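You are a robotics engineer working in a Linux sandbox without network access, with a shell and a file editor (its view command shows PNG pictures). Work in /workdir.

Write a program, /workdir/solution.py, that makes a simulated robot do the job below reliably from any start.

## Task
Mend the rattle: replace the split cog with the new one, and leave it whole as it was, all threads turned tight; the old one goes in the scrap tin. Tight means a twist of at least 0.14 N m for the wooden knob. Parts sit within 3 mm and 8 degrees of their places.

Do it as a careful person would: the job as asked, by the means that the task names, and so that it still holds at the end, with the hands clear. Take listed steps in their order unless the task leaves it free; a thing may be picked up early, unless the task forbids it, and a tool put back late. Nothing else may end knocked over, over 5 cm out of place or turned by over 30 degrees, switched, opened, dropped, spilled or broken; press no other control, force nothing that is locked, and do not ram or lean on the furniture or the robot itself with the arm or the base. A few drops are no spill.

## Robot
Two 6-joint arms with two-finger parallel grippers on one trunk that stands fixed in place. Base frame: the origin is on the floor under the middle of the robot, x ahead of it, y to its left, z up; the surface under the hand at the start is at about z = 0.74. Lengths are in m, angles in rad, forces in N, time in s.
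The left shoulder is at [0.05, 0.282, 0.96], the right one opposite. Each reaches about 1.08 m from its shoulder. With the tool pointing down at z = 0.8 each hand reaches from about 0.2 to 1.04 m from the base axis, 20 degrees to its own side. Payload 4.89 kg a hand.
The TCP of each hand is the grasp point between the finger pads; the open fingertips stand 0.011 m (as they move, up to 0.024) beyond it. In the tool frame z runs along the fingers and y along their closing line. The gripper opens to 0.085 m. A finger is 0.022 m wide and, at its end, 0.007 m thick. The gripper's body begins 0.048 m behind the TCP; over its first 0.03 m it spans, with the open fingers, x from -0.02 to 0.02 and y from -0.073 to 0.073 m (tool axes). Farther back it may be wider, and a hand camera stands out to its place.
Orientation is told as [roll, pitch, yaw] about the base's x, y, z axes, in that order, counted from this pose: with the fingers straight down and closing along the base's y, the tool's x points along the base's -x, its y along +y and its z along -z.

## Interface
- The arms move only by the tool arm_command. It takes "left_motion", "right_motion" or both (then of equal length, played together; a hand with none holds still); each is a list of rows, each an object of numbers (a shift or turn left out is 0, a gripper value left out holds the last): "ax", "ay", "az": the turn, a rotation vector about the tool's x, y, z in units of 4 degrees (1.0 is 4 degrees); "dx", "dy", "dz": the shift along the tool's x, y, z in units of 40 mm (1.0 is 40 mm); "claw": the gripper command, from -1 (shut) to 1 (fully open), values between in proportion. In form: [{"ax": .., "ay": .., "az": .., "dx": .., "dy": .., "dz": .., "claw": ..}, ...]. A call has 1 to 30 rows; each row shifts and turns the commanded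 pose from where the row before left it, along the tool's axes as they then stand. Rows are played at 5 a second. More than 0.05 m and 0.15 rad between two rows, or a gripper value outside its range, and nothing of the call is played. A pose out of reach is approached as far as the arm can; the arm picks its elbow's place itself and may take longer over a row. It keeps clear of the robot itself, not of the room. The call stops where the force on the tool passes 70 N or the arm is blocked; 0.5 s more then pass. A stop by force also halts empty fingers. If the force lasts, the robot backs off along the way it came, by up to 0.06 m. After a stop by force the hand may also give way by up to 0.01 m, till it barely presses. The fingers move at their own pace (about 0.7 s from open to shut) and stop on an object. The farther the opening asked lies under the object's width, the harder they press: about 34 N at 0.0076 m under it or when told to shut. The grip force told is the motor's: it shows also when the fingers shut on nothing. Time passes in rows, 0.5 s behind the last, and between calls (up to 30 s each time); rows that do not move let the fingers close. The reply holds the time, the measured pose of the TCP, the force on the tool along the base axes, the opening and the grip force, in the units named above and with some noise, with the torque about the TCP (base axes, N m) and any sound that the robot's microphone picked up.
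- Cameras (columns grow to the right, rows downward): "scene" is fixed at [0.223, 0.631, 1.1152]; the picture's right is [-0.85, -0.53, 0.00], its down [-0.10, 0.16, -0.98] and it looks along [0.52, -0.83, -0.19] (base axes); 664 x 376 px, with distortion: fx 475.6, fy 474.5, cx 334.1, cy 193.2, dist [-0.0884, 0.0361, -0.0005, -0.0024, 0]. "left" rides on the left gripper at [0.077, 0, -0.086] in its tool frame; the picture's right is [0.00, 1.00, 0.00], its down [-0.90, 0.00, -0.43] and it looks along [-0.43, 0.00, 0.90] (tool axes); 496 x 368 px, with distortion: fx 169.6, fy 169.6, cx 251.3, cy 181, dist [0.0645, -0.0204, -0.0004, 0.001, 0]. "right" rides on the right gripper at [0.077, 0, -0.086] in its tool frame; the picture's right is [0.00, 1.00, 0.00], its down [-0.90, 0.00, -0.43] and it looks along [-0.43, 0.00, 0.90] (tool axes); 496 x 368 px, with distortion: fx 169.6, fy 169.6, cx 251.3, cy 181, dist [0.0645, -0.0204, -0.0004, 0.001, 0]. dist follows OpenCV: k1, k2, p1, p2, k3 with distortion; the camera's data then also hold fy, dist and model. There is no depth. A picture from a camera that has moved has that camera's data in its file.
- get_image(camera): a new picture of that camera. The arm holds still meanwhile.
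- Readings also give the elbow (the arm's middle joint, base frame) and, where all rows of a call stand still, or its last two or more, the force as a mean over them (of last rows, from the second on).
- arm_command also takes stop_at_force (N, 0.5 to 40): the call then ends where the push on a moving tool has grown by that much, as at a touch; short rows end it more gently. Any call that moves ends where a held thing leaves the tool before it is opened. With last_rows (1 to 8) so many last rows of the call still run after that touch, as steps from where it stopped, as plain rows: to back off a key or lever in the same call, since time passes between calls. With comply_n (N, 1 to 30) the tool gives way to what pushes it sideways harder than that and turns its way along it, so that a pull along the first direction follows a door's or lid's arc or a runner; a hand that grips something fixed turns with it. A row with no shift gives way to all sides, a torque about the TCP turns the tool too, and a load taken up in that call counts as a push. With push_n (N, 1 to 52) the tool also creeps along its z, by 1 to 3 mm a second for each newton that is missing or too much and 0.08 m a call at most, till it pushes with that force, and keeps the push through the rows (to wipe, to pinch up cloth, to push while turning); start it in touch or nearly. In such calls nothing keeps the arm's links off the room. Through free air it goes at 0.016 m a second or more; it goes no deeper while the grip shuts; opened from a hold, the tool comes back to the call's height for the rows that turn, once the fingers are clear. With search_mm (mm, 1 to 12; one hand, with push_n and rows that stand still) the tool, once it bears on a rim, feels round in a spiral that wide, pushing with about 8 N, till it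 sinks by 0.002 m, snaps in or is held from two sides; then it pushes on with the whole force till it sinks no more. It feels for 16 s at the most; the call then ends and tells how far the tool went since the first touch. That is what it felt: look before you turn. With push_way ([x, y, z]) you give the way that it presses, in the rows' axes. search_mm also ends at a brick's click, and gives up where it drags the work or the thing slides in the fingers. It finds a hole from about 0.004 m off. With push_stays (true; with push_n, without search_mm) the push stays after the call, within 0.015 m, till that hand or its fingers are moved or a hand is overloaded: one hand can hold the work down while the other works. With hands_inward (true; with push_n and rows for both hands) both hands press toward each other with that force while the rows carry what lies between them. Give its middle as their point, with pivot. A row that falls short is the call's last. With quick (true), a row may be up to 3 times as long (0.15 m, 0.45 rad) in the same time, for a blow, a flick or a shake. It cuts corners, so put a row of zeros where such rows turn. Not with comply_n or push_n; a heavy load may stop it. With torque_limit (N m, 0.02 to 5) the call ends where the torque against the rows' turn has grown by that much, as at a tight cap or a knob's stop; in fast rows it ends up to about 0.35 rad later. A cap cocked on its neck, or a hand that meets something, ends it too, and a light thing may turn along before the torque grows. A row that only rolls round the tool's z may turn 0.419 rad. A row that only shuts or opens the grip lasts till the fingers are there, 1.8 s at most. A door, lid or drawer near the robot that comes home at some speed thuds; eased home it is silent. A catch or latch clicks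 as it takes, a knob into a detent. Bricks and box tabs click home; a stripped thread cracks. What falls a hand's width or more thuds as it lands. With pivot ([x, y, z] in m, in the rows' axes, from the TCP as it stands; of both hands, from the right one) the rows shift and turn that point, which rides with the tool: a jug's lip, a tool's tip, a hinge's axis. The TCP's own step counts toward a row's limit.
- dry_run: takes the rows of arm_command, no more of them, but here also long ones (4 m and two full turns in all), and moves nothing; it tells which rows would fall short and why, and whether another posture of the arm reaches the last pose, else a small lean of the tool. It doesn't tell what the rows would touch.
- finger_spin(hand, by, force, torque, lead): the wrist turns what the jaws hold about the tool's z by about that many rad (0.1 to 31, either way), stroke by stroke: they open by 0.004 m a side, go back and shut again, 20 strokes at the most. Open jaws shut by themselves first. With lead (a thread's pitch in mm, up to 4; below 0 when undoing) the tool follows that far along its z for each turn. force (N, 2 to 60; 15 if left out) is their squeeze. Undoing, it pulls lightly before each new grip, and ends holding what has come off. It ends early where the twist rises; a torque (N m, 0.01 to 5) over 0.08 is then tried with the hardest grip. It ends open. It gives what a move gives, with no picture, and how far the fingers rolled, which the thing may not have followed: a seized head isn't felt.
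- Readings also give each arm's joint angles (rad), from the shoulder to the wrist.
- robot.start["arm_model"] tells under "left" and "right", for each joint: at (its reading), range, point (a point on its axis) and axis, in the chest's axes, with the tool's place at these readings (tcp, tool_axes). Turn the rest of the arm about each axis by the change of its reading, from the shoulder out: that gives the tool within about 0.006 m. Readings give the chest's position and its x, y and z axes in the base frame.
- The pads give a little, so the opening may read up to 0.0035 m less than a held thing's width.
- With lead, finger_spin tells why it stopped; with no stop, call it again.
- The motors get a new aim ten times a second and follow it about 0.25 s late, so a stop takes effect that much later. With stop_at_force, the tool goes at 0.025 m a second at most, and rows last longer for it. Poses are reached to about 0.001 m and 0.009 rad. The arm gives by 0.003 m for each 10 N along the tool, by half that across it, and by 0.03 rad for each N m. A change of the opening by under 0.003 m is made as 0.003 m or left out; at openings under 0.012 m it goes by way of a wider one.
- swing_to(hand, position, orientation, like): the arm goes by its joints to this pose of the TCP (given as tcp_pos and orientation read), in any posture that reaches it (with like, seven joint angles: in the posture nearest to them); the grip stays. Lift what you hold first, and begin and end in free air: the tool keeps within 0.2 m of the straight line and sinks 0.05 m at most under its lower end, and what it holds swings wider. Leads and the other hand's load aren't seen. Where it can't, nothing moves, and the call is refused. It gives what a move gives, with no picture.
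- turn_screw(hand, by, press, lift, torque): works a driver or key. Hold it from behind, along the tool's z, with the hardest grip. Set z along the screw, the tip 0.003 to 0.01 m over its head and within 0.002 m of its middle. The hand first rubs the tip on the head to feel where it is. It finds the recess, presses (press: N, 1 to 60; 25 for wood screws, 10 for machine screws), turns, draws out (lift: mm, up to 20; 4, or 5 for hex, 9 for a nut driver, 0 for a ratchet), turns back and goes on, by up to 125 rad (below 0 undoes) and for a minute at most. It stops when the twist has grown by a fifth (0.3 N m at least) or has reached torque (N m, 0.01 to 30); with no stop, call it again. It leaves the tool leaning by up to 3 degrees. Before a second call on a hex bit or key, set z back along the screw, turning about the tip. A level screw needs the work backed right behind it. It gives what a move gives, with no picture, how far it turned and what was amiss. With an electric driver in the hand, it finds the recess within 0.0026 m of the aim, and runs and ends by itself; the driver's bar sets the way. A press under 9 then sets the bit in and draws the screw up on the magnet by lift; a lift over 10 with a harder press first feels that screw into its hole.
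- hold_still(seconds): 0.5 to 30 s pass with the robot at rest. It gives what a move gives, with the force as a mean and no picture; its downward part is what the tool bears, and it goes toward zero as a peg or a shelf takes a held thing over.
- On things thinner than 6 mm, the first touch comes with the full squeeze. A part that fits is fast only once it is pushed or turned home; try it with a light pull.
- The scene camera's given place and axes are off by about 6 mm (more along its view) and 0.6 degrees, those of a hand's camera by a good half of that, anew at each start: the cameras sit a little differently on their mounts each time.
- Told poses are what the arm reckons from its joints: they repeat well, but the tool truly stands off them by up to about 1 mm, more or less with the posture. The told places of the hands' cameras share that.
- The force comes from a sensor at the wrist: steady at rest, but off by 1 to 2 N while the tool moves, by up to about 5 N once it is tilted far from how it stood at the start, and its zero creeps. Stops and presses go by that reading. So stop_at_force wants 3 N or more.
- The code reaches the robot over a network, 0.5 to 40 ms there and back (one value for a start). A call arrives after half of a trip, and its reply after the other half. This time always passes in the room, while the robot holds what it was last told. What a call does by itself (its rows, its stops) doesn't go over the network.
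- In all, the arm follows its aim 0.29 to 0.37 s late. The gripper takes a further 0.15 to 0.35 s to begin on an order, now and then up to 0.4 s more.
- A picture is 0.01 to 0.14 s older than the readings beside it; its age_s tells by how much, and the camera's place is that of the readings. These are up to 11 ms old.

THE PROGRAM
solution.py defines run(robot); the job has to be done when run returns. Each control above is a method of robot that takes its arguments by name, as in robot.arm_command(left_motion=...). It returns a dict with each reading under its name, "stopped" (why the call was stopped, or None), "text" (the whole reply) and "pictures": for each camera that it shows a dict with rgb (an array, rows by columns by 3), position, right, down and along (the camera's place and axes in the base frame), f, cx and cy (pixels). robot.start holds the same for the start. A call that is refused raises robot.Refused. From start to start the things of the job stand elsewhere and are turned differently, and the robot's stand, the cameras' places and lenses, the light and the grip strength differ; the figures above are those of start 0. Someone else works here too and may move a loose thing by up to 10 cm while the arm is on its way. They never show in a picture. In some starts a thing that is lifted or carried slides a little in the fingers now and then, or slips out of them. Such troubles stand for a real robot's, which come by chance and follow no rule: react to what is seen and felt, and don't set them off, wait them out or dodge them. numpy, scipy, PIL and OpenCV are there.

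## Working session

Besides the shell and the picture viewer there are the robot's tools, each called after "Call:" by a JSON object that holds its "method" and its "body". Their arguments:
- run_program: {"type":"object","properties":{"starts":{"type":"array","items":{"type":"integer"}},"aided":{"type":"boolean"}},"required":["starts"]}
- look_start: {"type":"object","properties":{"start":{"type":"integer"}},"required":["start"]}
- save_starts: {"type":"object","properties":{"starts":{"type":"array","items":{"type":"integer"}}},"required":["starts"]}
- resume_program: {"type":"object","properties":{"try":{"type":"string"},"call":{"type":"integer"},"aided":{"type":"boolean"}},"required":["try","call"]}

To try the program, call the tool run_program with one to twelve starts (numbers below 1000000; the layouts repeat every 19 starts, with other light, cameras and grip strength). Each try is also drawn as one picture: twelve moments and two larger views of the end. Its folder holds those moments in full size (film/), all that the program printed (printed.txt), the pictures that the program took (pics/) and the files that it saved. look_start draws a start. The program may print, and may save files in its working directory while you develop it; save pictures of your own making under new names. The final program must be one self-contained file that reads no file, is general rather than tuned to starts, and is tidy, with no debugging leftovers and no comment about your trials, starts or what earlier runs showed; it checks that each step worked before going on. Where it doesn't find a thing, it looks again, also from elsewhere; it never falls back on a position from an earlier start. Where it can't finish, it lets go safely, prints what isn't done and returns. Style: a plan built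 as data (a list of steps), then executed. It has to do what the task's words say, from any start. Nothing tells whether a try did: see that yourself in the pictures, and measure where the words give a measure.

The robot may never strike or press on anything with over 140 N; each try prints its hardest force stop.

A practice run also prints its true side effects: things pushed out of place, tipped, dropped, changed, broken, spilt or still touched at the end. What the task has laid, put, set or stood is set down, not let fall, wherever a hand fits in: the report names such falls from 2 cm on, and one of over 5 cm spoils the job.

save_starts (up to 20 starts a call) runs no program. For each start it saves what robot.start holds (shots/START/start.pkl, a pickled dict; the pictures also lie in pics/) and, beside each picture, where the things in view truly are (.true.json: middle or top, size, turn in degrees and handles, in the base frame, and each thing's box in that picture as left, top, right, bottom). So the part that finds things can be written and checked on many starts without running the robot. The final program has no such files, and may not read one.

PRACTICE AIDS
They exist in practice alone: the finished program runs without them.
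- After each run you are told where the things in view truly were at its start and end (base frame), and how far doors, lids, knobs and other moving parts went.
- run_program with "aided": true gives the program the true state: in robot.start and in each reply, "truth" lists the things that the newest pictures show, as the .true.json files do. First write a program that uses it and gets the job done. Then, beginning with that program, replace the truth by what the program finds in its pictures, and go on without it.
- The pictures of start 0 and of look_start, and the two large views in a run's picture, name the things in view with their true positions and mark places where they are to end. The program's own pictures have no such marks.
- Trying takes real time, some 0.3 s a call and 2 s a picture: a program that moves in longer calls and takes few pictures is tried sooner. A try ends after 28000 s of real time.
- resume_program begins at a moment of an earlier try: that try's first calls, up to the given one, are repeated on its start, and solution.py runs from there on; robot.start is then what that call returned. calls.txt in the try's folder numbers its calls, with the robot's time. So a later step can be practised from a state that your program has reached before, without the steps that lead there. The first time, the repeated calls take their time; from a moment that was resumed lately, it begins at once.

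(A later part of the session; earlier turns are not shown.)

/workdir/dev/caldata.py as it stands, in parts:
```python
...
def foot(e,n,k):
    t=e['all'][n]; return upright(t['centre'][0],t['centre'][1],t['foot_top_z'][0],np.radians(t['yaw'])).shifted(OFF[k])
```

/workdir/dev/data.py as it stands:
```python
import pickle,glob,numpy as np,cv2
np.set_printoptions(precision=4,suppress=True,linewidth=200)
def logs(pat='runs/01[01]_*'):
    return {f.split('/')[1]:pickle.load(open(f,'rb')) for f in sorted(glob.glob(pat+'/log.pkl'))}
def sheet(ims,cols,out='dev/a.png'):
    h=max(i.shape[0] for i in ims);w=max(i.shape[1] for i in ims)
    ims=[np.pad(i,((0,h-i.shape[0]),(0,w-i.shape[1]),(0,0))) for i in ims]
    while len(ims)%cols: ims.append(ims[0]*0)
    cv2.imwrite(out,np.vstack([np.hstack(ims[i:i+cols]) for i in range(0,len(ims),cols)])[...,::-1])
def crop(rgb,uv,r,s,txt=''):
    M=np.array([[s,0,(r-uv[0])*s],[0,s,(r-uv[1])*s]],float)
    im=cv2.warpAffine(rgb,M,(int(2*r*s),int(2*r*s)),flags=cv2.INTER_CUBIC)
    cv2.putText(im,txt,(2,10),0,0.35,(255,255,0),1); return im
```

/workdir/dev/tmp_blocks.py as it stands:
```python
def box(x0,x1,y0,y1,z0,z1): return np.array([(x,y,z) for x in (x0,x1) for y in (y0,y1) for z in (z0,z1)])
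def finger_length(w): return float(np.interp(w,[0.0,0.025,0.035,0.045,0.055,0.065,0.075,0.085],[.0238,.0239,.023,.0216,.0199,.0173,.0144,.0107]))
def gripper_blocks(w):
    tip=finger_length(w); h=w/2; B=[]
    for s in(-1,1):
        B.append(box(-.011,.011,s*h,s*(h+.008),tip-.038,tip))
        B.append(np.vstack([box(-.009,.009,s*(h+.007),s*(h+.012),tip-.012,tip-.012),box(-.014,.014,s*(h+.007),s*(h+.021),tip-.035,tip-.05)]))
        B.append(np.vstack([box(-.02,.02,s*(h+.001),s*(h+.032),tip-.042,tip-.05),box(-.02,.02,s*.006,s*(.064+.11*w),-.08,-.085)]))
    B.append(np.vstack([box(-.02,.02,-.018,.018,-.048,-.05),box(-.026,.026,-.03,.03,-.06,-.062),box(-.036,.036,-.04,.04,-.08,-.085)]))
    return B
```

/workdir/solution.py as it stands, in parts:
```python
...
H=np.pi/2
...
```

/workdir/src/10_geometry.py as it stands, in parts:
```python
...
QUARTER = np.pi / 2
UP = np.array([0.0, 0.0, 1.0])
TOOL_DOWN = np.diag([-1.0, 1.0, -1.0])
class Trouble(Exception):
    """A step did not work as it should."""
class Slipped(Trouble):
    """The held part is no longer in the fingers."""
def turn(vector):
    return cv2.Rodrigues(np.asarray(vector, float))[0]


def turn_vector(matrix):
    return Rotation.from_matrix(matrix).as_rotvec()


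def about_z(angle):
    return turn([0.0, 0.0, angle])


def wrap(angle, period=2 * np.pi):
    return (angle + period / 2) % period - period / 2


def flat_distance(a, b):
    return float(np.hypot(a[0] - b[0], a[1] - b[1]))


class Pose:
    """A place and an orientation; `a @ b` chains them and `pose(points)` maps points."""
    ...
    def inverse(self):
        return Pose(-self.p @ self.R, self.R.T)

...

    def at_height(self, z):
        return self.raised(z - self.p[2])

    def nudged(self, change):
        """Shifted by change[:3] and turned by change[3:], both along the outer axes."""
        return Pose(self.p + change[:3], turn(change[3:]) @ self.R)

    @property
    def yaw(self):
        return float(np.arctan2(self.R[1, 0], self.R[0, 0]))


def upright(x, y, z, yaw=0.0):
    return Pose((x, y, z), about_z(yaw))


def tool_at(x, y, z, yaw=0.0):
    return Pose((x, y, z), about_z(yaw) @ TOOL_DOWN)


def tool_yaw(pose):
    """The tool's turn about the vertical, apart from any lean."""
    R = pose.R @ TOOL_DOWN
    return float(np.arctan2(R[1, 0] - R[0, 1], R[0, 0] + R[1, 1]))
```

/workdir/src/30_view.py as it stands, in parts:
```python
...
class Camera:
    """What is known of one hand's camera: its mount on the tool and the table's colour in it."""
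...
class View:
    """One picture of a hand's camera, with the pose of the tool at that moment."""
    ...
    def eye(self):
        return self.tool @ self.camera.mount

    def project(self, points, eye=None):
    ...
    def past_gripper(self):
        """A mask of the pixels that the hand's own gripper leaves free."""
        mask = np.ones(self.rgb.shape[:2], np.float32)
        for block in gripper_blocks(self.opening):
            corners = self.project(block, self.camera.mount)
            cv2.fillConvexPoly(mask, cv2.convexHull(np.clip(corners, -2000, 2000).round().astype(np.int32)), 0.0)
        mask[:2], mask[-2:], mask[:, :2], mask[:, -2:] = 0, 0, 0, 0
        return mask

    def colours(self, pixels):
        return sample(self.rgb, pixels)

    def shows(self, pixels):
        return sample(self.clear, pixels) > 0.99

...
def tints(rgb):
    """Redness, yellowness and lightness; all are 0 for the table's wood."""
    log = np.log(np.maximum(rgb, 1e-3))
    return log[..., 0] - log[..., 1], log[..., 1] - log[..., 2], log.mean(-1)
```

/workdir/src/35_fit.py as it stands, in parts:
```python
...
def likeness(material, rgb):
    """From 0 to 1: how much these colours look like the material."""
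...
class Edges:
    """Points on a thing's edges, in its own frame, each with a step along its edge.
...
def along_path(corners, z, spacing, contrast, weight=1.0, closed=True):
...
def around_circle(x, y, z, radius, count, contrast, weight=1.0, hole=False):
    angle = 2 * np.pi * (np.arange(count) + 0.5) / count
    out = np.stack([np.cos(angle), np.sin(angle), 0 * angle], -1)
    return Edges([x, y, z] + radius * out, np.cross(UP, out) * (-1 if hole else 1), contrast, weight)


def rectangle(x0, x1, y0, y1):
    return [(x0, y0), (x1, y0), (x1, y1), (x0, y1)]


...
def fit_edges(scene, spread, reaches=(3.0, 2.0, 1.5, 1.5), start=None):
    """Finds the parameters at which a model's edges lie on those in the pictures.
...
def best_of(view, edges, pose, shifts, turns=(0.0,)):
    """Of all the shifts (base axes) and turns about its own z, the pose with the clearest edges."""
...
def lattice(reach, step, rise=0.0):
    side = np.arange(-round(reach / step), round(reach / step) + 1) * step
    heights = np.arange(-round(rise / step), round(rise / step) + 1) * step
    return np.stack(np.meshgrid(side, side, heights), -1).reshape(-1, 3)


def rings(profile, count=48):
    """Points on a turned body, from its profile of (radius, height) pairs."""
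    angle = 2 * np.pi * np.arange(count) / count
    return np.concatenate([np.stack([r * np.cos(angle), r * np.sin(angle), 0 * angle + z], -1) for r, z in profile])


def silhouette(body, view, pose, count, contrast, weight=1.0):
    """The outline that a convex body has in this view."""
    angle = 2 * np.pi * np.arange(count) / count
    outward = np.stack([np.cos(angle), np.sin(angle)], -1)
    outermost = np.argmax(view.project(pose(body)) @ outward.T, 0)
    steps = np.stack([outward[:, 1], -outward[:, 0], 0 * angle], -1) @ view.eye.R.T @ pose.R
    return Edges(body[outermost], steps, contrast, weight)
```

View /workdir/dev/b.png

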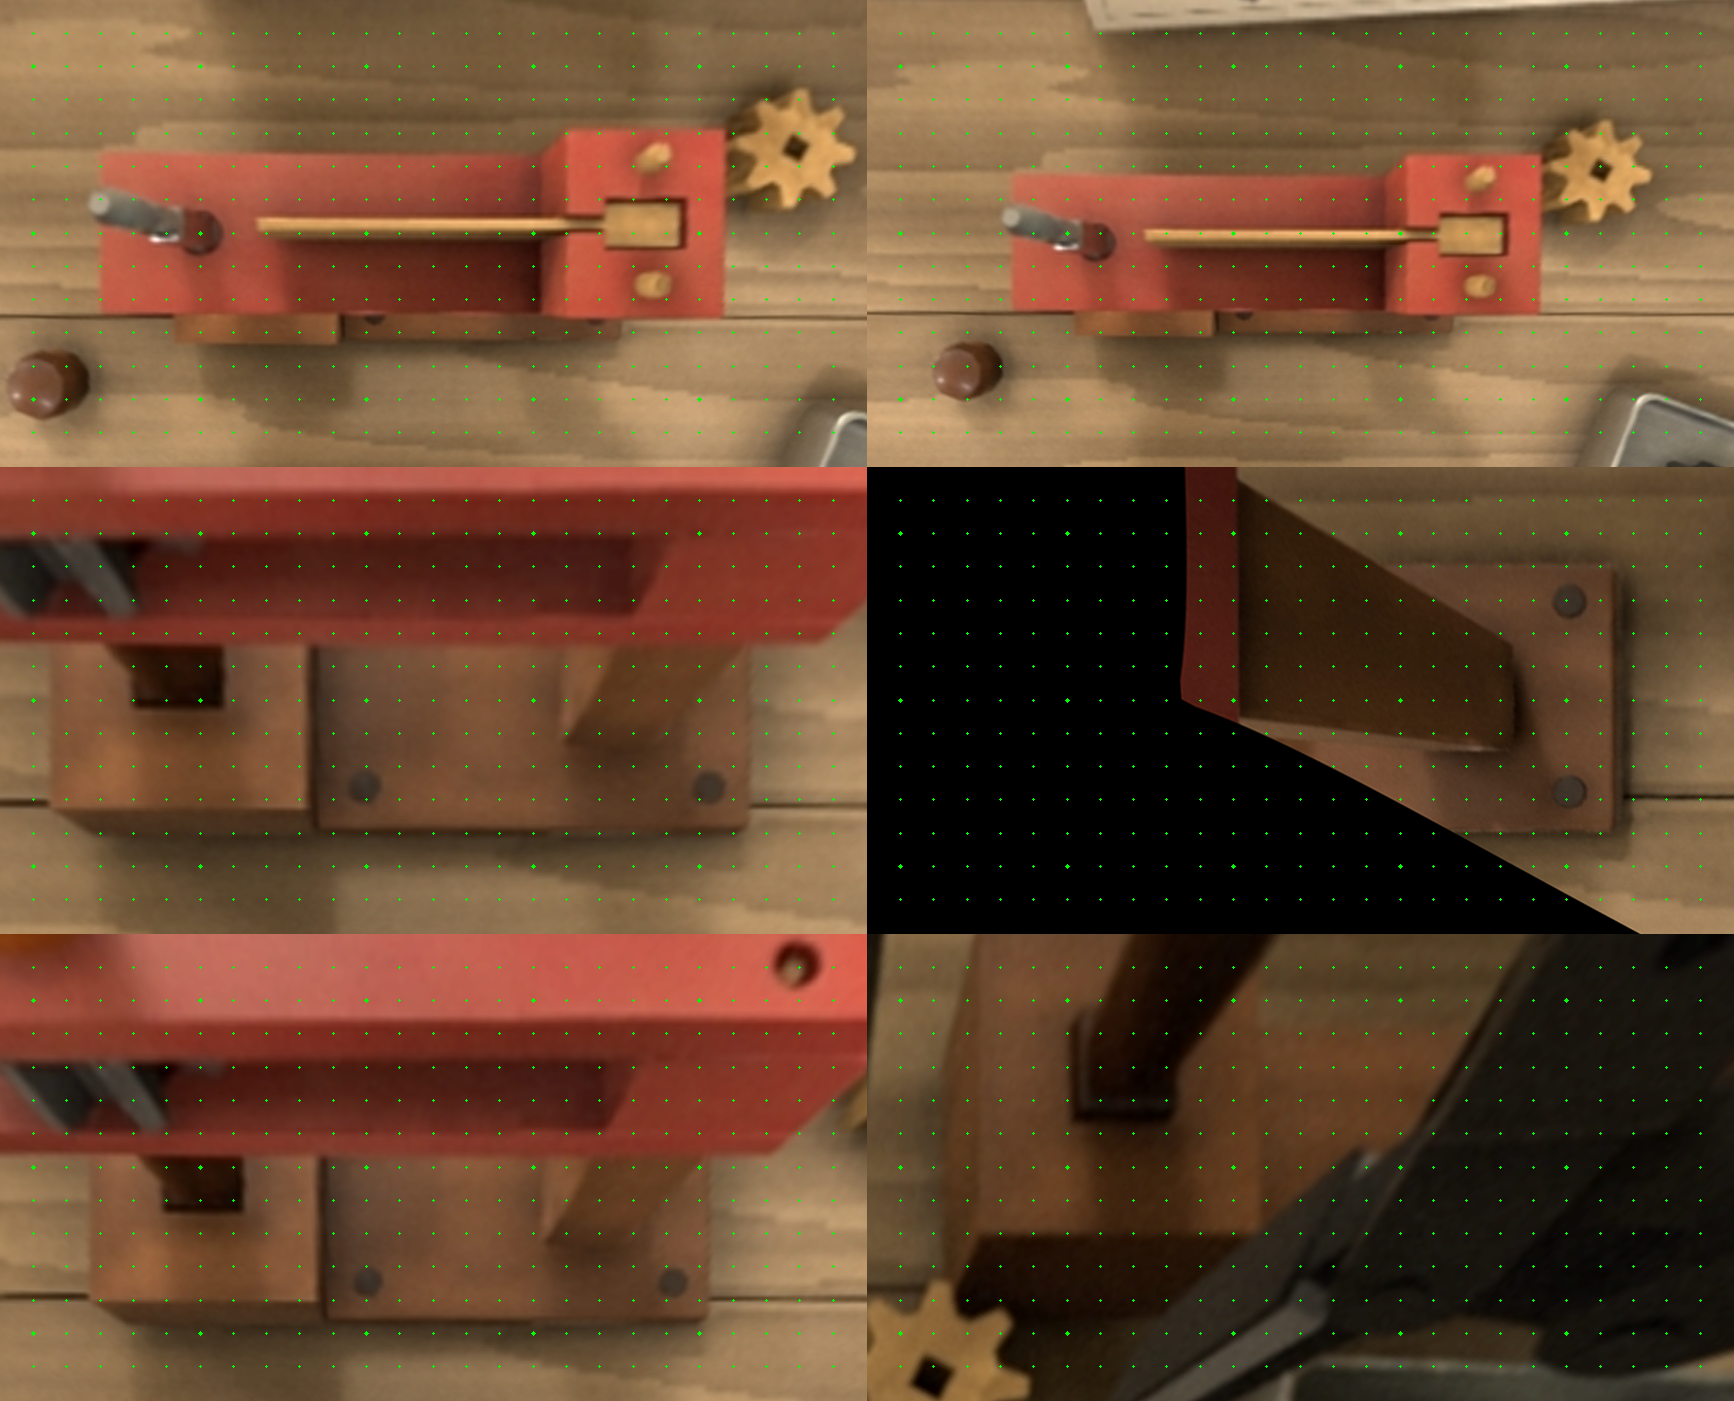

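```bash
cd /workdir; rm dev/tmp_blocks.py
cat > src/00_head.py <<'EOF'
"""Mend the rattle: take it apart, swap the split cog for the new one, and build it up again.

The left hand does the work and its camera does the looking. Lengths are in m, angles in rad.
"""

from dataclasses import dataclass, replace
from functools import lru_cache

import cv2
import numpy as np
from scipy.spatial.transform import Rotation

EOF
python - <<'EOF'
s=open('/workdir/src/10_geometry.py').read()
i=s.index('def upright(')
s=s[:i].rstrip()+'''

    @property
    def tilt(self):
        return float(np.arccos(np.clip(self.R[2, 2], -1.0, 1.0)))


def upright(x, y, z, yaw=0.0):
    return Pose((x, y, z), about_z(yaw))


def tool_at(x, y, z, yaw=0.0):
    return Pose((x, y, z), about_z(yaw) @ TOOL_DOWN)


def yaw_and_lean(tool):
    """Splits the tool's orientation into a turn about the vertical and a lean that follows it."""
    R = tool.R @ TOOL_DOWN
    yaw = float(np.arctan2(R[1, 0] - R[0, 1], R[0, 0] + R[1, 1]))
    return yaw, turn_vector(R @ about_z(-yaw))


def way_between(start, goal, step, turn_step, start_yaw=None):
    """Tool poses along a straight line, the goal last. The wrist turns through 0, never round the back."""
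    (yaw0, lean0), (yaw1, lean1) = yaw_and_lean(start), yaw_and_lean(goal)
    if start_yaw is not None:
        yaw0 = start_yaw
    if abs(wrap(yaw1 - yaw0)) < 0.3:
        yaw1 = yaw0 + wrap(yaw1 - yaw0)
    angle = np.hypot(yaw1 - yaw0, np.linalg.norm(lean1 - lean0))
    count = int(np.ceil(max(np.linalg.norm(goal.p - start.p) / step, angle / turn_step, 1e-9)))
    return [Pose(start.p + share * (goal.p - start.p),
                 turn(lean0 + share * (lean1 - lean0)) @ about_z(yaw0 + share * (yaw1 - yaw0)) @ TOOL_DOWN)
            for share in np.arange(1, count + 1) / count]


'''
open('/workdir/src/10_geometry.py','w').write(s)
EOF
cat > src/20_solids.py <<'EOF'
# ---------------------------------------------------------------- solids

def block(x0, x1, y0, y1, z0, z1):
    return np.array([(x, y, z) for x in (x0, x1) for y in (y0, y1) for z in (z0, z1)])


def rings(profile, count=48):
    """Points on a turned body, from its profile of (radius, height) pairs."""
    angle = 2 * np.pi * np.arange(count) / count
    return np.concatenate([np.stack([r * np.cos(angle), r * np.sin(angle), 0 * angle + z], -1) for r, z in profile])


def filled(solids, spacing=0.008):
    """Points spread through convex solids that are given by their corners."""
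    shares = np.linspace(0.0, 1.0, 7)[:, None, None, None]
    inner = np.concatenate([(c[:, None] + shares * (c[None] - c[:, None])).reshape(-1, 3) for c in solids])
    kept = np.unique(np.round(inner / spacing), axis=0, return_index=True)[1]
    return np.concatenate([*solids, inner[kept]])


def finger_length(opening):
    """How far the fingertips stand beyond the TCP; they swing back as they open."""
    return float(np.interp(opening, [0.025, 0.035, 0.045, 0.055, 0.065, 0.075, 0.085],
                           [0.0239, 0.023, 0.0216, 0.0199, 0.0173, 0.0144, 0.0107]))


def gripper_solids(opening):
    """The gripper as convex solids in the tool's frame."""
    tip, half = finger_length(opening), opening / 2
    finger = [
        block(-0.011, 0.011, half, half + 0.008, tip - 0.038, tip),
        np.vstack([block(-0.009, 0.009, half + 0.007, half + 0.012, tip - 0.012, tip - 0.012),
                   block(-0.014, 0.014, half + 0.007, half + 0.021, tip - 0.035, tip - 0.05)]),
        np.vstack([block(-0.02, 0.02, half + 0.001, half + 0.032, tip - 0.042, tip - 0.05),
                   block(-0.02, 0.02, 0.006, 0.064 + 0.11 * opening, -0.08, -0.085)]),
    ]
    palm = np.vstack([block(-0.02, 0.02, -0.018, 0.018, -0.048, -0.05),
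                      block(-0.026, 0.026, -0.03, 0.03, -0.06, -0.062),
                      block(-0.036, 0.036, -0.04, 0.04, -0.08, -0.085)])
    return [*finger, *(solid * (1, -1, 1) for solid in finger), palm]


@lru_cache
def hand_points(millimetres):
    """Points all over the gripper at this opening, its camera and the wrist."""
    camera = block(0.04, 0.1, -0.022, 0.022, -0.125, -0.072)
    wrist = rings([(0.043, -0.08), (0.046, -0.15), (0.065, -0.19), (0.065, -0.28)], 8)
    return np.concatenate([filled(gripper_solids(millimetres / 1000)), filled([camera, wrist], 0.015)])


class Obstacle:
    """A box that the hand has to keep off."""

    def __init__(self, pose, x0, x1, y0, y1, z0, z1):
        self.inward = (pose @ Pose(((x0 + x1) / 2, (y0 + y1) / 2, (z0 + z1) / 2))).inverse()
        self.half = np.array([x1 - x0, y1 - y0, z1 - z0]) / 2

    def distance(self, points):
        """To the nearest of the points; below 0 if one lies inside."""
        beyond = np.abs(self.inward(points)) - self.half
        return float((np.linalg.norm(np.maximum(beyond, 0.0), axis=1) + np.minimum(beyond.max(1), 0.0)).min())


def clearance(points, poses, obstacles):
    swept = np.concatenate([pose(points) for pose in poses])
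    return min(obstacle.distance(swept) for obstacle in obstacles)


EOF
python - <<'EOF'
s=open('/workdir/src/35_fit.py').read()
i=s.index('def rings('); j=s.index('def silhouette(')
s=s[:i]+s[j:]
open('/workdir/src/35_fit.py','w').write(s)
s=open('/workdir/src/30_view.py').read()
s=s.replace("for block in gripper_blocks(self.opening):\n            corners = self.project(block,","for solid in gripper_solids(self.opening):\n            corners = self.project(solid,")
open('/workdir/src/30_view.py','w').write(s)
EOF
cat > src/40_things.py <<'EOF'
# ---------------------------------------------------------------- the things of the job

# Weights of log red, green and blue by which a material stands out from what lies round it.
PAINT, BOXWOOD, BRASS = (1.0, -0.5, 0.0), (0.3, 0.9, -0.6), (0.6, 0.7, -0.8)
WALNUT, GREY, PAPER, LIGHTER = (0.8, -1.1, -0.1), (-1.2, 0.0, 1.0), (-0.6, 0.2, 0.9), (0.5, 0.5, 0.0)


@dataclass(frozen=True, eq=False)
class Thing:
    """Something on the table. Its own frame has its origin in the middle of its foot."""
    name: str
    material: str
    size: tuple                 # along its own x, y and z
    period: float               # the least turn after which it looks the same; 0 if it is round
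    edges: Edges                # on its upper face
    body: np.ndarray = None     # its hull, if it is a turned piece
    contrast: tuple = None      # of that hull's outline
    seat: Pose = None           # its place in the rattle, from the spindle at the table's height
    width: float = 0.0          # between the pads
    grip_height: float = 0.0    # of the TCP over its foot
    grip_period: float = np.pi  # between the ways that the fingers can close on it

    def outline(self, view, pose):
        return self.edges if self.edges else silhouette(self.body, view, pose, 40, self.contrast)

    @property
    def solid(self):
        x, y, z = self.size
        return block(-x / 2, x / 2, -y / 2, y / 2, 0.0, z) if self.body is None else self.body


COG_HEIGHT, SQUARE = 0.026, 0.0046


def cog_edges(contrast):
    tooth = [(0.0181, 6.7), (0.0261, 17.55), (0.0261, 27.45), (0.0181, 38.3)]
    corners = [about_z(np.radians(45 * k + angle))[:2, 0] * radius for k in range(8) for radius, angle in tooth]
    hole = rectangle(-SQUARE, SQUARE, -SQUARE, SQUARE)[::-1]
    return along_path(corners, COG_HEIGHT, 0.0028, contrast) + along_path(hole, COG_HEIGHT, 0.0022, LIGHTER, 2.0)


def cheek_edges():
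    edges = along_path(rectangle(-0.086, 0.086, -0.024, 0.024), 0.011, 0.004, PAINT)
    for x, y, radius in ((0.066, 0.0156, 0.0037), (0.066, -0.0156, 0.0037), (-0.056, 0.0, 0.0043)):
        edges += around_circle(x, y, 0.011, radius, 10, (1.0, 0.0, 0.0), hole=True)
    return edges


LEAFLET_FACE = Pose((0.0, -0.0955, 0.004), turn((np.radians(60), 0.0, 0.0)))


def leaflet_edges():
    face = along_path(rectangle(-0.21, 0.21, 0.0, 0.3), 0.0, 0.012, PAPER)
    return Edges(LEAFLET_FACE(face.points), face.steps @ LEAFLET_FACE.R.T, PAPER)


KNOB = Thing("wooden knob", "walnut", (0.031, 0.031, 0.027), 0.0, None,
             rings([(0.0105, 0.0), (0.0152, 0.007), (0.0154, 0.014), (0.0144, 0.02), (0.0129, 0.0245), (0.004, 0.027)]),
             WALNUT, Pose((0.0, 0.0, 0.161)), 0.032, 0.0245, np.pi / 8)
COLLAR = Thing("brass collar", "brass", (0.028, 0.028, 0.01), 0.0,
               around_circle(0.0, 0.0, 0.01, 0.0135, 28, BRASS)
               + around_circle(0.0, 0.0, 0.01, 0.0041, 12, BRASS, hole=True),
               rings([(0.014, 0.0), (0.014, 0.01)]), BRASS, Pose((0.0, 0.0, 0.1484)), 0.028, 0.025, np.pi / 8)
CHEEK = Thing("top cheek", "paint", (0.172, 0.048, 0.011), 2 * np.pi, cheek_edges(), None, PAINT,
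              Pose((0.056, 0.0, 0.1384), turn((0.0, -0.017, 0.0))), 0.048, 0.0225)
NEW_COG = Thing("new cog", "boxwood", (0.05, 0.05, COG_HEIGHT), QUARTER, cog_edges(BOXWOOD),
                rings([(0.0255, 0.0), (0.0255, COG_HEIGHT)]), BOXWOOD, Pose((0.0, 0.0, 0.111)), 0.0496, 0.025,
                np.pi / 4)
OLD_COG = replace(NEW_COG, name="split cog", material="grey", edges=cog_edges(GREY), contrast=GREY)
TIN = Thing("scrap tin", "grey", (0.13, 0.1, 0.028), np.pi,
            along_path(rectangle(-0.065, 0.065, -0.05, 0.05), 0.028, 0.006, (-1.0, 0.3, 1.0)))
LEAFLET = Thing("leaflet", "paper", (0.42, 0.193, 0.265), 2 * np.pi, leaflet_edges())

# The rattle, from its spindle at the table's height, with x along its frame.
SPINDLE_TIP = 0.173
THREAD_START = 0.168
OPEN_FRAME = (along_path(rectangle(0.102, 0.142, -0.024, 0.024), 0.139, 0.004, PAINT)
              + along_path([(0.1, 0.024), (-0.03, 0.024), (-0.03, -0.024), (0.1, -0.024)], 0.111, 0.005, PAINT,
                           closed=False))
STAND_BOXES = [(-0.034, 0.165, -0.041, 0.041, 0.0, 0.011), (-0.034, 0.034, -0.041, 0.041, 0.0, 0.041),
               (-0.017, 0.136, -0.017, 0.017, 0.0, 0.1), (-0.004, 0.004, -0.004, 0.004, 0.1, SPINDLE_TIP)]
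FRAME_BOXES = [(-0.03, 0.142, -0.024, 0.024, 0.1, 0.111), (0.102, 0.142, -0.024, 0.024, 0.1, 0.139),
               (0.021, 0.102, -0.002, 0.002, 0.111, 0.136), (0.118, 0.126, -0.02, 0.02, 0.139, 0.148)]
TIN_FLOOR = 0.004
TIN_BOXES = [(-0.065, 0.065, -0.05, -0.046, 0.0, 0.028), (-0.065, 0.065, 0.046, 0.05, 0.0, 0.028),
             (-0.065, -0.061, -0.05, 0.05, 0.0, 0.028), (0.061, 0.065, -0.05, 0.05, 0.0, 0.028)]


def obstacles_of(thing, pose):
    if thing is LEAFLET:
        return [Obstacle(pose @ LEAFLET_FACE, -0.212, 0.212, -0.003, 0.303, -0.1, 0.003)]
    if thing is TIN:
        return [Obstacle(pose, *box) for box in TIN_BOXES]
    x, y, z = thing.size
    return [Obstacle(pose, -x / 2, x / 2, -y / 2, y / 2, 0.0, z)]


EOF
cat > src/45_find.py <<'EOF'
# ---------------------------------------------------------------- finding things

CELL = 0.0025


def ground_plan(around, reach):
    side = np.arange(-round(reach / CELL), round(reach / CELL) + 1) * CELL
    return np.stack(np.meshgrid(around[0] + side, around[1] + side, [0.0]), -1)[:, :, 0]


def material_map(view, material, plan, z):
    """How much each cell of the plan looks like the material at this height, and which cells are seen."""
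    pixels = view.project(plan + z * UP)
    shown = view.shows(pixels)
    return likeness(material, view.colours(pixels)) * shown, shown


@lru_cache(maxsize=None)
def stencil(thing, yaw):
    """Weights on a ground plan: they add up to 1 over the thing and to -1 in a band round it."""
    length, breadth = np.array(thing.size[:2]) / 2
    band = np.clip(0.5 * breadth, 0.01, 0.03)
    cells = ground_plan((0.0, 0.0), np.hypot(length, breadth) + 2 * band) @ about_z(yaw)
    x, y = cells[..., 0], cells[..., 1]
    if thing.body is not None:
        beyond = np.hypot(x, y) - length
        inside, outside = beyond < -0.15 * length, (beyond > 0.004) & (beyond < 0.004 + band)
    else:
        beyond = np.maximum(np.abs(x) - length, np.abs(y) - breadth)
        inside, outside = beyond < 0, (beyond > 0.002) & (beyond < 0.002 + band)
    if thing is LEAFLET:
        inside, outside = inside & (y < -0.03), outside & (y < -0.06)
    return (inside / inside.sum() - outside / outside.sum()).astype(np.float32)


def patches(likeness_map, plan, thing, foot, count):
    """The places on the map that are shaped most like the thing, as (score, pose)."""
    yaws = [0.0] if thing.body is not None else np.radians(np.arange(0, 360 if thing is LEAFLET else 180, 7.5))
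    scores = np.array([cv2.filter2D(likeness_map.astype(np.float32), -1, stencil(thing, yaw),
                                    borderType=cv2.BORDER_CONSTANT) for yaw in yaws])
    best, found = scores.max(0), []
    for _ in range(count):
        row, column = np.unravel_index(best.argmax(), best.shape)
        x, y = plan[row, column, :2]
        found.append((float(best[row, column]), upright(x, y, foot, yaws[scores[:, row, column].argmax()])))
        best[np.hypot(plan[..., 0] - x, plan[..., 1] - y) < max(thing.size[1], 0.03)] = -1.0
    return found


def refine(thing, views, pose, spread, reaches=(3.0, 2.0, 1.5, 1.5)):
    """Fits the thing's pose to the pictures; `spread` holds its shift and turn along the base axes."""
    outlines = [thing.outline(view, pose) for view in views]
    change, support = fit_edges(
        lambda change: [(view, edges, pose.nudged(change), view.eye) for view, edges in zip(views, outlines)],
        np.maximum(spread, 1e-6), reaches)
    return pose.nudged(change), support


def settle(thing, view, guess, reach):
    """The pose of a thing that lies level within `reach` of the guess, and the support that it has."""
    pixel = np.linalg.norm(guess.p - view.eye.p) / view.focal[0]
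    if thing.period == QUARTER:
        turns = np.radians(np.arange(-20, 25, 5))
    elif thing.period:
        turns = np.radians(np.arange(-6, 7, 2))
    else:
        turns = [0.0]
    if thing is CHEEK:
        turns = np.concatenate([turns, turns + np.pi])
    pose = best_of(view, thing.outline(view, guess), guess, lattice(reach, max(pixel, reach / 8)), turns)[0]
    pose, support = refine(thing, [view], pose, (0.004, 0.004, 0.0, 0.0, 0.0, 0.08 if thing.period else 0.0))
    if thing.period == QUARTER:
        pose = squared_up(view, pose)
    return pose, support


def squared_up(view, pose):
    """A cog's teeth repeat every eighth of a turn; the dark corners of its square hole tell which it is."""
    light = tints(view.colours(view.project(pose(rings([(1.15 * SQUARE, COG_HEIGHT)], 8)))))[2]
    return pose if light[1::2].mean() < light[0::2].mean() else pose @ Pose(R=about_z(np.pi / 4))


def sightings(thing, view, around, reach, foot, count=3):
    """Where the thing may lie with its foot at this height, as (sureness, pose), the surest first."""
    plan = ground_plan(around, reach + max(thing.size[:2]) / 2 + 0.02)
    height = 0.02 if thing is LEAFLET else 0.8 * thing.size[2]
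    found = []
    for score, guess in patches(material_map(view, thing.material, plan, foot + height)[0], plan, thing, foot, count):
        if score > 0.1:
            pose, support = settle(thing, view, guess, 0.008 + 0.05 * thing.size[0])
            found.append((score * support, pose, score, support))
    return sorted(found, key=lambda sighting: -sighting[0])


EOF
cat > dev/t_shots.py <<'EOF'
import sys;sys.path.insert(0,'dev')
from env import *
import json,time
NAMES={CHEEK:'top cheek',NEW_COG:'cog',TIN:'scrap tin',LEAFLET:'leaflet'}
def load(n):
    s=pickle.load(open(f'shots/{n}/start.pkl','rb')); T={}
    for f in glob.glob(f'shots/{n}/pics/*.true.json'):
        j=json.load(open(f)); j=j if isinstance(j,list) else j.get('things',j.get('truth'))
        T.update({t['name']:t for t in j if 'centre' in t})
    V={}
    for side in('left','right'):
        tool=Pose(s[side+'_tcp_pos'],Rotation.from_euler('xyz',s[side+'_orientation']).as_matrix()@TOOL_DOWN); pic=s['pictures'][side]
        V[side]=View(pic,tool,s[side+'_opening'],Camera(tool,pic))
    return V,T
if __name__=='__main__':
  for n in sorted(map(int,os.listdir('shots'))):
    V,T=load(n); out=''
    for th,nm in NAMES.items():
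        side='right' if nm in T and T[nm]['centre'][1]<0 else 'left'
        t0=time.time(); f=sightings(th,V[side],(.65,.05),.45,.8784 if th is CHEEK else .74)
        out+=' | '+nm[-4:]
        for q,p,sc,su in f[:2]:
            d=flat_distance(p.p,T[nm]['centre'])*1000 if nm in T else -1
            out+=f" {sc:.2f}*{su:.2f} d{d:3.0f}"+(f" a{np.degrees(wrap(p.yaw-np.radians(T[nm]['yaw']),th.period)):4.0f}" if 0<=d<30 else '')
    print(n,out)
EOF
time python dev/t_shots.py
```

```text
0  | heek 0.58*0.53 d  7 a   4 0.42*0.21 d 32 | cog 0.94*0.95 d  5 a   0 0.27*0.33 d403 |  tin 0.95*0.99 d  5 a   0 0.81*0.43 d281 | flet 0.39*0.38 d -1 0.28*0.10 d -1
1  | heek 0.67*0.61 d  4 a   1 0.52*0.41 d 38 | cog 0.80*0.96 d  4 a  -0 0.48*0.03 d625 |  tin 0.96*0.85 d  2 a   0 0.67*0.46 d309 | flet 0.48*0.31 d -1 0.77*0.17 d -1
2  | heek 0.81*0.75 d  1 a   0 0.67*0.44 d 39 | cog 0.84*0.97 d  3 a   0 0.29*0.14 d183 |  tin 0.97*1.00 d  1 a   1 0.62*0.48 d487 | flet 0.88*0.57 d189 0.56*0.82 d  3 a   0
3  | heek 0.66*0.62 d  3 a   1 0.59*0.31 d160 | cog 0.84*0.96 d  2 a  -0 0.23*0.21 d769 |  tin 0.99*0.92 d  2 a  -0 0.51*0.36 d542 | flet 0.47*0.21 d -1 0.34*0.20 d -1
4  | heek 0.55*0.74 d  5 a   1 0.45*0.47 d 21 a-180 | cog 0.92*0.95 d  4 a  -0 0.45*0.17 d577 |  tin 0.95*0.72 d  1 a   0 0.73*0.24 d538 | flet 0.48*0.32 d -1 0.34*0.14 d -1
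5  | heek 0.74*0.75 d  2 a   0 0.62*0.53 d 35 | cog 0.85*1.00 d  6 a  -0 0.84*0.61 d487 |  tin 0.97*0.92 d  3 a   0 0.74*0.30 d303 | flet 0.57*0.82 d  7 a   0 0.72*0.62 d200
6  | heek 0.57*0.74 d  3 a   1 0.43*0.40 d 31 | cog 0.81*1.00 d  2 a   0 0.28*0.15 d 88 |  tin 0.97*0.89 d  1 a   0 0.96*0.45 d323 | flet 0.75*0.56 d -1 0.78*0.17 d -1
7  | heek 0.62*0.56 d  2 a   2 0.45*0.36 d 34 | cog 0.77*1.00 d  8 a   0 0.19*0.07 d113 |  tin 0.94*0.73 d  6 a   1 0.82*0.43 d337 | flet 0.44*0.64 d251 0.42*0.26 d247
8  | heek 0.62*0.55 d  8 a   2 0.52*0.33 d 60 | cog 0.92*0.99 d  4 a  -0 0.42*0.29 d132 |  tin 0.98*0.91 d  4 a  -1 0.81*0.35 d317 | flet 0.74*0.51 d170 0.85*0.17 d270
9  | heek 0.13*0.41 d 58 0.13*0.33 d 53 | cog 0.44*0.32 d 31 0.18*0.18 d562 |  tin 0.92*0.82 d  2 a   1 0.57*0.26 d340 | flet 0.38*0.48 d -1 0.25*0.36 d -1
10  | heek 0.57*0.64 d 15 a   2 0.46*0.38 d 21 a-178 | cog 0.97*1.00 d  7 a  -1 0.40*0.25 d428 |  tin 0.93*0.91 d  4 a  -0 0.78*0.31 d338 | flet 0.79*0.74 d -1 0.66*0.07 d -1
11  | heek 0.65*0.59 d 10 a   1 0.55*0.38 d 53 | cog 0.91*1.00 d  4 a  -0 0.30*0.32 d583 |  tin 0.96*0.89 d  6 a   2 0.66*0.48 d645 | flet 0.66*0.28 d -1 0.53*0.30 d -1
12  | heek 0.67*0.50 d 14 a   1 0.52*0.46 d 31 | cog 0.95*0.97 d  4 a   1 0.19*0.16 d157 |  tin 0.78*0.49 d -1 0.68*0.44 d -1 | flet 0.54*1.00 d -1 0.51*0.70 d -1
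13  | heek 0.54*0.36 d 29 a 180 0.36*0.31 d 55 | cog 0.75*0.99 d  6 a  -0 0.12*0.38 d 98 |  tin 0.93*0.89 d  1 a   0 0.69*0.41 d503 | flet 0.73*0.23 d -1 0.45*0.35 d -1
14  | heek 0.54*0.72 d  4 a   1 0.38*0.44 d 45 | cog 0.92*0.96 d  1 a  -1 0.42*0.15 d121 |  tin 0.94*0.58 d  2 a   1 0.76*0.30 d343 | flet 0.70*0.53 d -1 0.59*0.21 d -1
15  | heek 0.56*0.57 d 11 a   1 0.50*0.30 d 32 | cog 0.79*0.97 d  6 a  -0 0.22*0.15 d223 |  tin 0.90*0.49 d  6 a  -1 0.64*0.50 d142 | flet 0.68*0.14 d 60 0.42*0.19 d206
16  | heek 0.57*0.59 d  2 a   1 0.42*0.31 d 33 | cog 0.76*1.00 d  4 a   0 0.12*0.16 d261 |  tin 0.93*0.53 d  6 a   0 0.51*0.47 d678 | flet 0.74*0.22 d -1 0.49*0.26 d -1
17  | heek 0.75*0.73 d  3 a   1 0.60*0.57 d 41 | cog 0.73*0.99 d  2 a   1 0.40*0.16 d346 |  tin 0.93*0.53 d  3 a   1 0.73*0.33 d312 | flet 0.72*0.45 d -1 0.60*0.17 d -1
18  | heek 0.40*0.34 d 97 0.54*0.17 d 60 | cog 0.63*0.26 d 28 a -11 0.23*0.11 d414 |  tin 0.94*0.92 d  7 a  -0 0.58*0.40 d426 | flet 0.59*0.45 d -1 0.74*0.13 d -1
real	0m27.878s
user	0m25.989s
sys	0m0.604s
```

```bash
cd /workdir; cat > src/50_hand.py <<'EOF'
# ---------------------------------------------------------------- the hands

ROW_SHIFT, ROW_TURN, ROWS_IN_A_CALL = 0.04, np.radians(4), 30
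FULLY_OPEN = 0.085


def rows_through(start, poses):
    rows = []
    for before, after in zip([start, *poses], poses):
        step = before.inverse() @ after
        values = [*(step.p / ROW_SHIFT), *(turn_vector(step.R) / ROW_TURN)]
        rows.append({key: float(value) for key, value in zip(("dx", "dy", "dz", "ax", "ay", "az"), values)})
    return rows


def claw(opening):
    return {"claw": float(np.clip(2 * opening / FULLY_OPEN - 1, -1.0, 1.0))}


class Hand:
    """One arm. `pose` is where its tool is measured to be, `aim` where it was last told to be."""

    def __init__(self, robot, side):
        self.robot, self.side = robot, side
        self.camera = None
        self.read(robot.start)
        self.aim = self.pose
        self.steady = False

    def read(self, reply):
        position, angles, joints, self.opening, force = (
            reply[f"{self.side}_{name}"] for name in ("tcp_pos", "orientation", "joint angles", "opening",
                                                      "contact_force"))
        self.pose = Pose(position, Rotation.from_euler("xyz", angles).as_matrix() @ TOOL_DOWN)
        self.force = np.array(force)
        self.wrist = (joints[-1] - joints[0]) * (1 if self.side == "left" else -1)
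        self.stopped, self.text = reply["stopped"], reply["text"]
        if "left the tool" in self.text:
            self.aim = self.pose
            raise Slipped("the part slipped out of the fingers")

    def way_to(self, goal, step, turn_step):
        yaw = self.wrist + wrap(yaw_and_lean(self.aim)[0] - self.wrist)
        return way_between(self.aim, goal, step, turn_step, yaw)

    def play(self, rows, **options):
        self.steady = False
        self.read(self.robot.arm_command(**{f"{self.side}_motion": rows}, **options))

    def move(self, goal, step=0.035, opening=None, feel=None):
        """Goes straight to the goal. With `feel` it ends at a touch of that force; tells whether it did."""
        way = self.way_to(goal, step, 0.13) + ([] if feel else [goal] * 2)
        while way:
            poses, way = way[:ROWS_IN_A_CALL], way[ROWS_IN_A_CALL:]
            rows = rows_through(self.aim, poses)
            if opening is not None:
                rows[0].update(claw(opening))
            self.play(rows, **({"stop_at_force": feel} if feel else {}))
            if self.stopped:
                self.aim = self.nearest_on([self.aim, *poses])
                if feel:
                    return True
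                raise Trouble(f"the {self.side} hand was stopped on its way: {self.stopped}")
            self.aim = poses[-1]
        miss = self.pose.p - goal.p
        if np.linalg.norm(miss) > 0.006:
            self.aim = self.pose
            raise Trouble(f"the {self.side} hand fell {np.linalg.norm(miss):.3f} m short of its goal")
        if not feel:
            self.aim = goal.nudged(0.4 * np.array([*miss, *turn_vector(self.pose.R @ goal.R.T)]))
            self.steady = True
        return False

    def nearest_on(self, way):
        """Where on this way the tool has stopped."""
        along = way[-1].p - way[0].p
        share = np.clip((self.pose.p - way[0].p) @ along / max(along @ along, 1e-12), 0.0, 1.0)
        return Pose(way[0].p + share * along, turn(share * turn_vector(way[-1].R @ way[0].R.T)) @ way[0].R)

    def reaches(self, goals):
        way = self.way_to(goals[0], 0.3, 1.0)
        for start, goal in zip(goals, goals[1:]):
            way += way_between(start, goal, 0.3, 1.0)
        reply = self.robot.dry_run(**{f"{self.side}_motion": rows_through(self.aim, way)})
        return "every row is in reach" in reply["text"]

    def grip(self, opening):
        self.play([claw(opening)])

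    def spin(self, by, lead, **options):
        """Turns what is between the jaws along its thread; tells how far the fingers rolled."""
        self.steady = False
        reply = self.robot.finger_spin(hand=self.side, by=by, lead=lead, force=30, **options)
        self.read(reply)
        self.aim = self.pose
        return abs(float(reply["fingers rolled"]))

    def look(self):
        if not self.steady:
            self.play([{}, {}])
            self.steady = True
        picture = self.robot.get_image(camera=self.side)["pictures"][self.side]
        self.camera = self.camera or Camera(self.pose, picture)
        return View(picture, self.pose, self.opening, self.camera)


EOF
cat > dev/mk.py <<'EOF'
import sys,glob
# usage: mk.py pattern extra...   builds solution.py from the source parts plus dev parts
parts=sorted(glob.glob('/workdir/src/'+sys.argv[1]+'*.py'))+['/workdir/dev/'+f for f in sys.argv[2:]]
open('/workdir/solution.py','w').write(''.join(open(f).read() for f in parts).rstrip()+'\n')
EOF
cat > dev/p_survey.py <<'EOF'
import pickle
def run(robot):
    R=Hand(robot,'right'); H=Hand(robot,'left'); LOG=[]; TR={}
    def note(rep): TR.update({t['name']:t for t in rep.get('truth',[]) if 'centre' in t})
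    note(robot.start)
    R.move(tool_at(.35,-.5,1.1))
    for p in [(0.62,0.0,1.12),(0.78,0.12,1.12)]:
        H.move(tool_at(*p)); rep=robot.get_image(camera='left'); note(rep)
        LOG.append(dict(tag='survey',side='left',pic=rep['pictures']['left'],tool=(H.pose.p,H.pose.R),opening=H.opening,all=TR))
    pickle.dump(LOG,open('log.pkl','wb'))
EOF
python dev/mk.py '[0-5]' p_survey.py; python -c "import solution"; python - <<'EOF'
import pickle
s=pickle.load(open('/workdir/shots/0/start.pkl','rb')); print(list(s))
EOF
```

```text
['stopped', 'text', 't', 'left_tcp_pos', 'left_orientation', 'left_contact_force', 'left_moment', 'left_opening', 'left_gripper_force', 'left_joint angles', 'left_elbow', 'right_tcp_pos', 'right_orientation', 'right_contact_force', 'right_moment', 'right_opening', 'right_gripper_force', 'right_joint angles', 'right_elbow', 'chest position', 'chest axes', 'pictures', 'arm_model']
```

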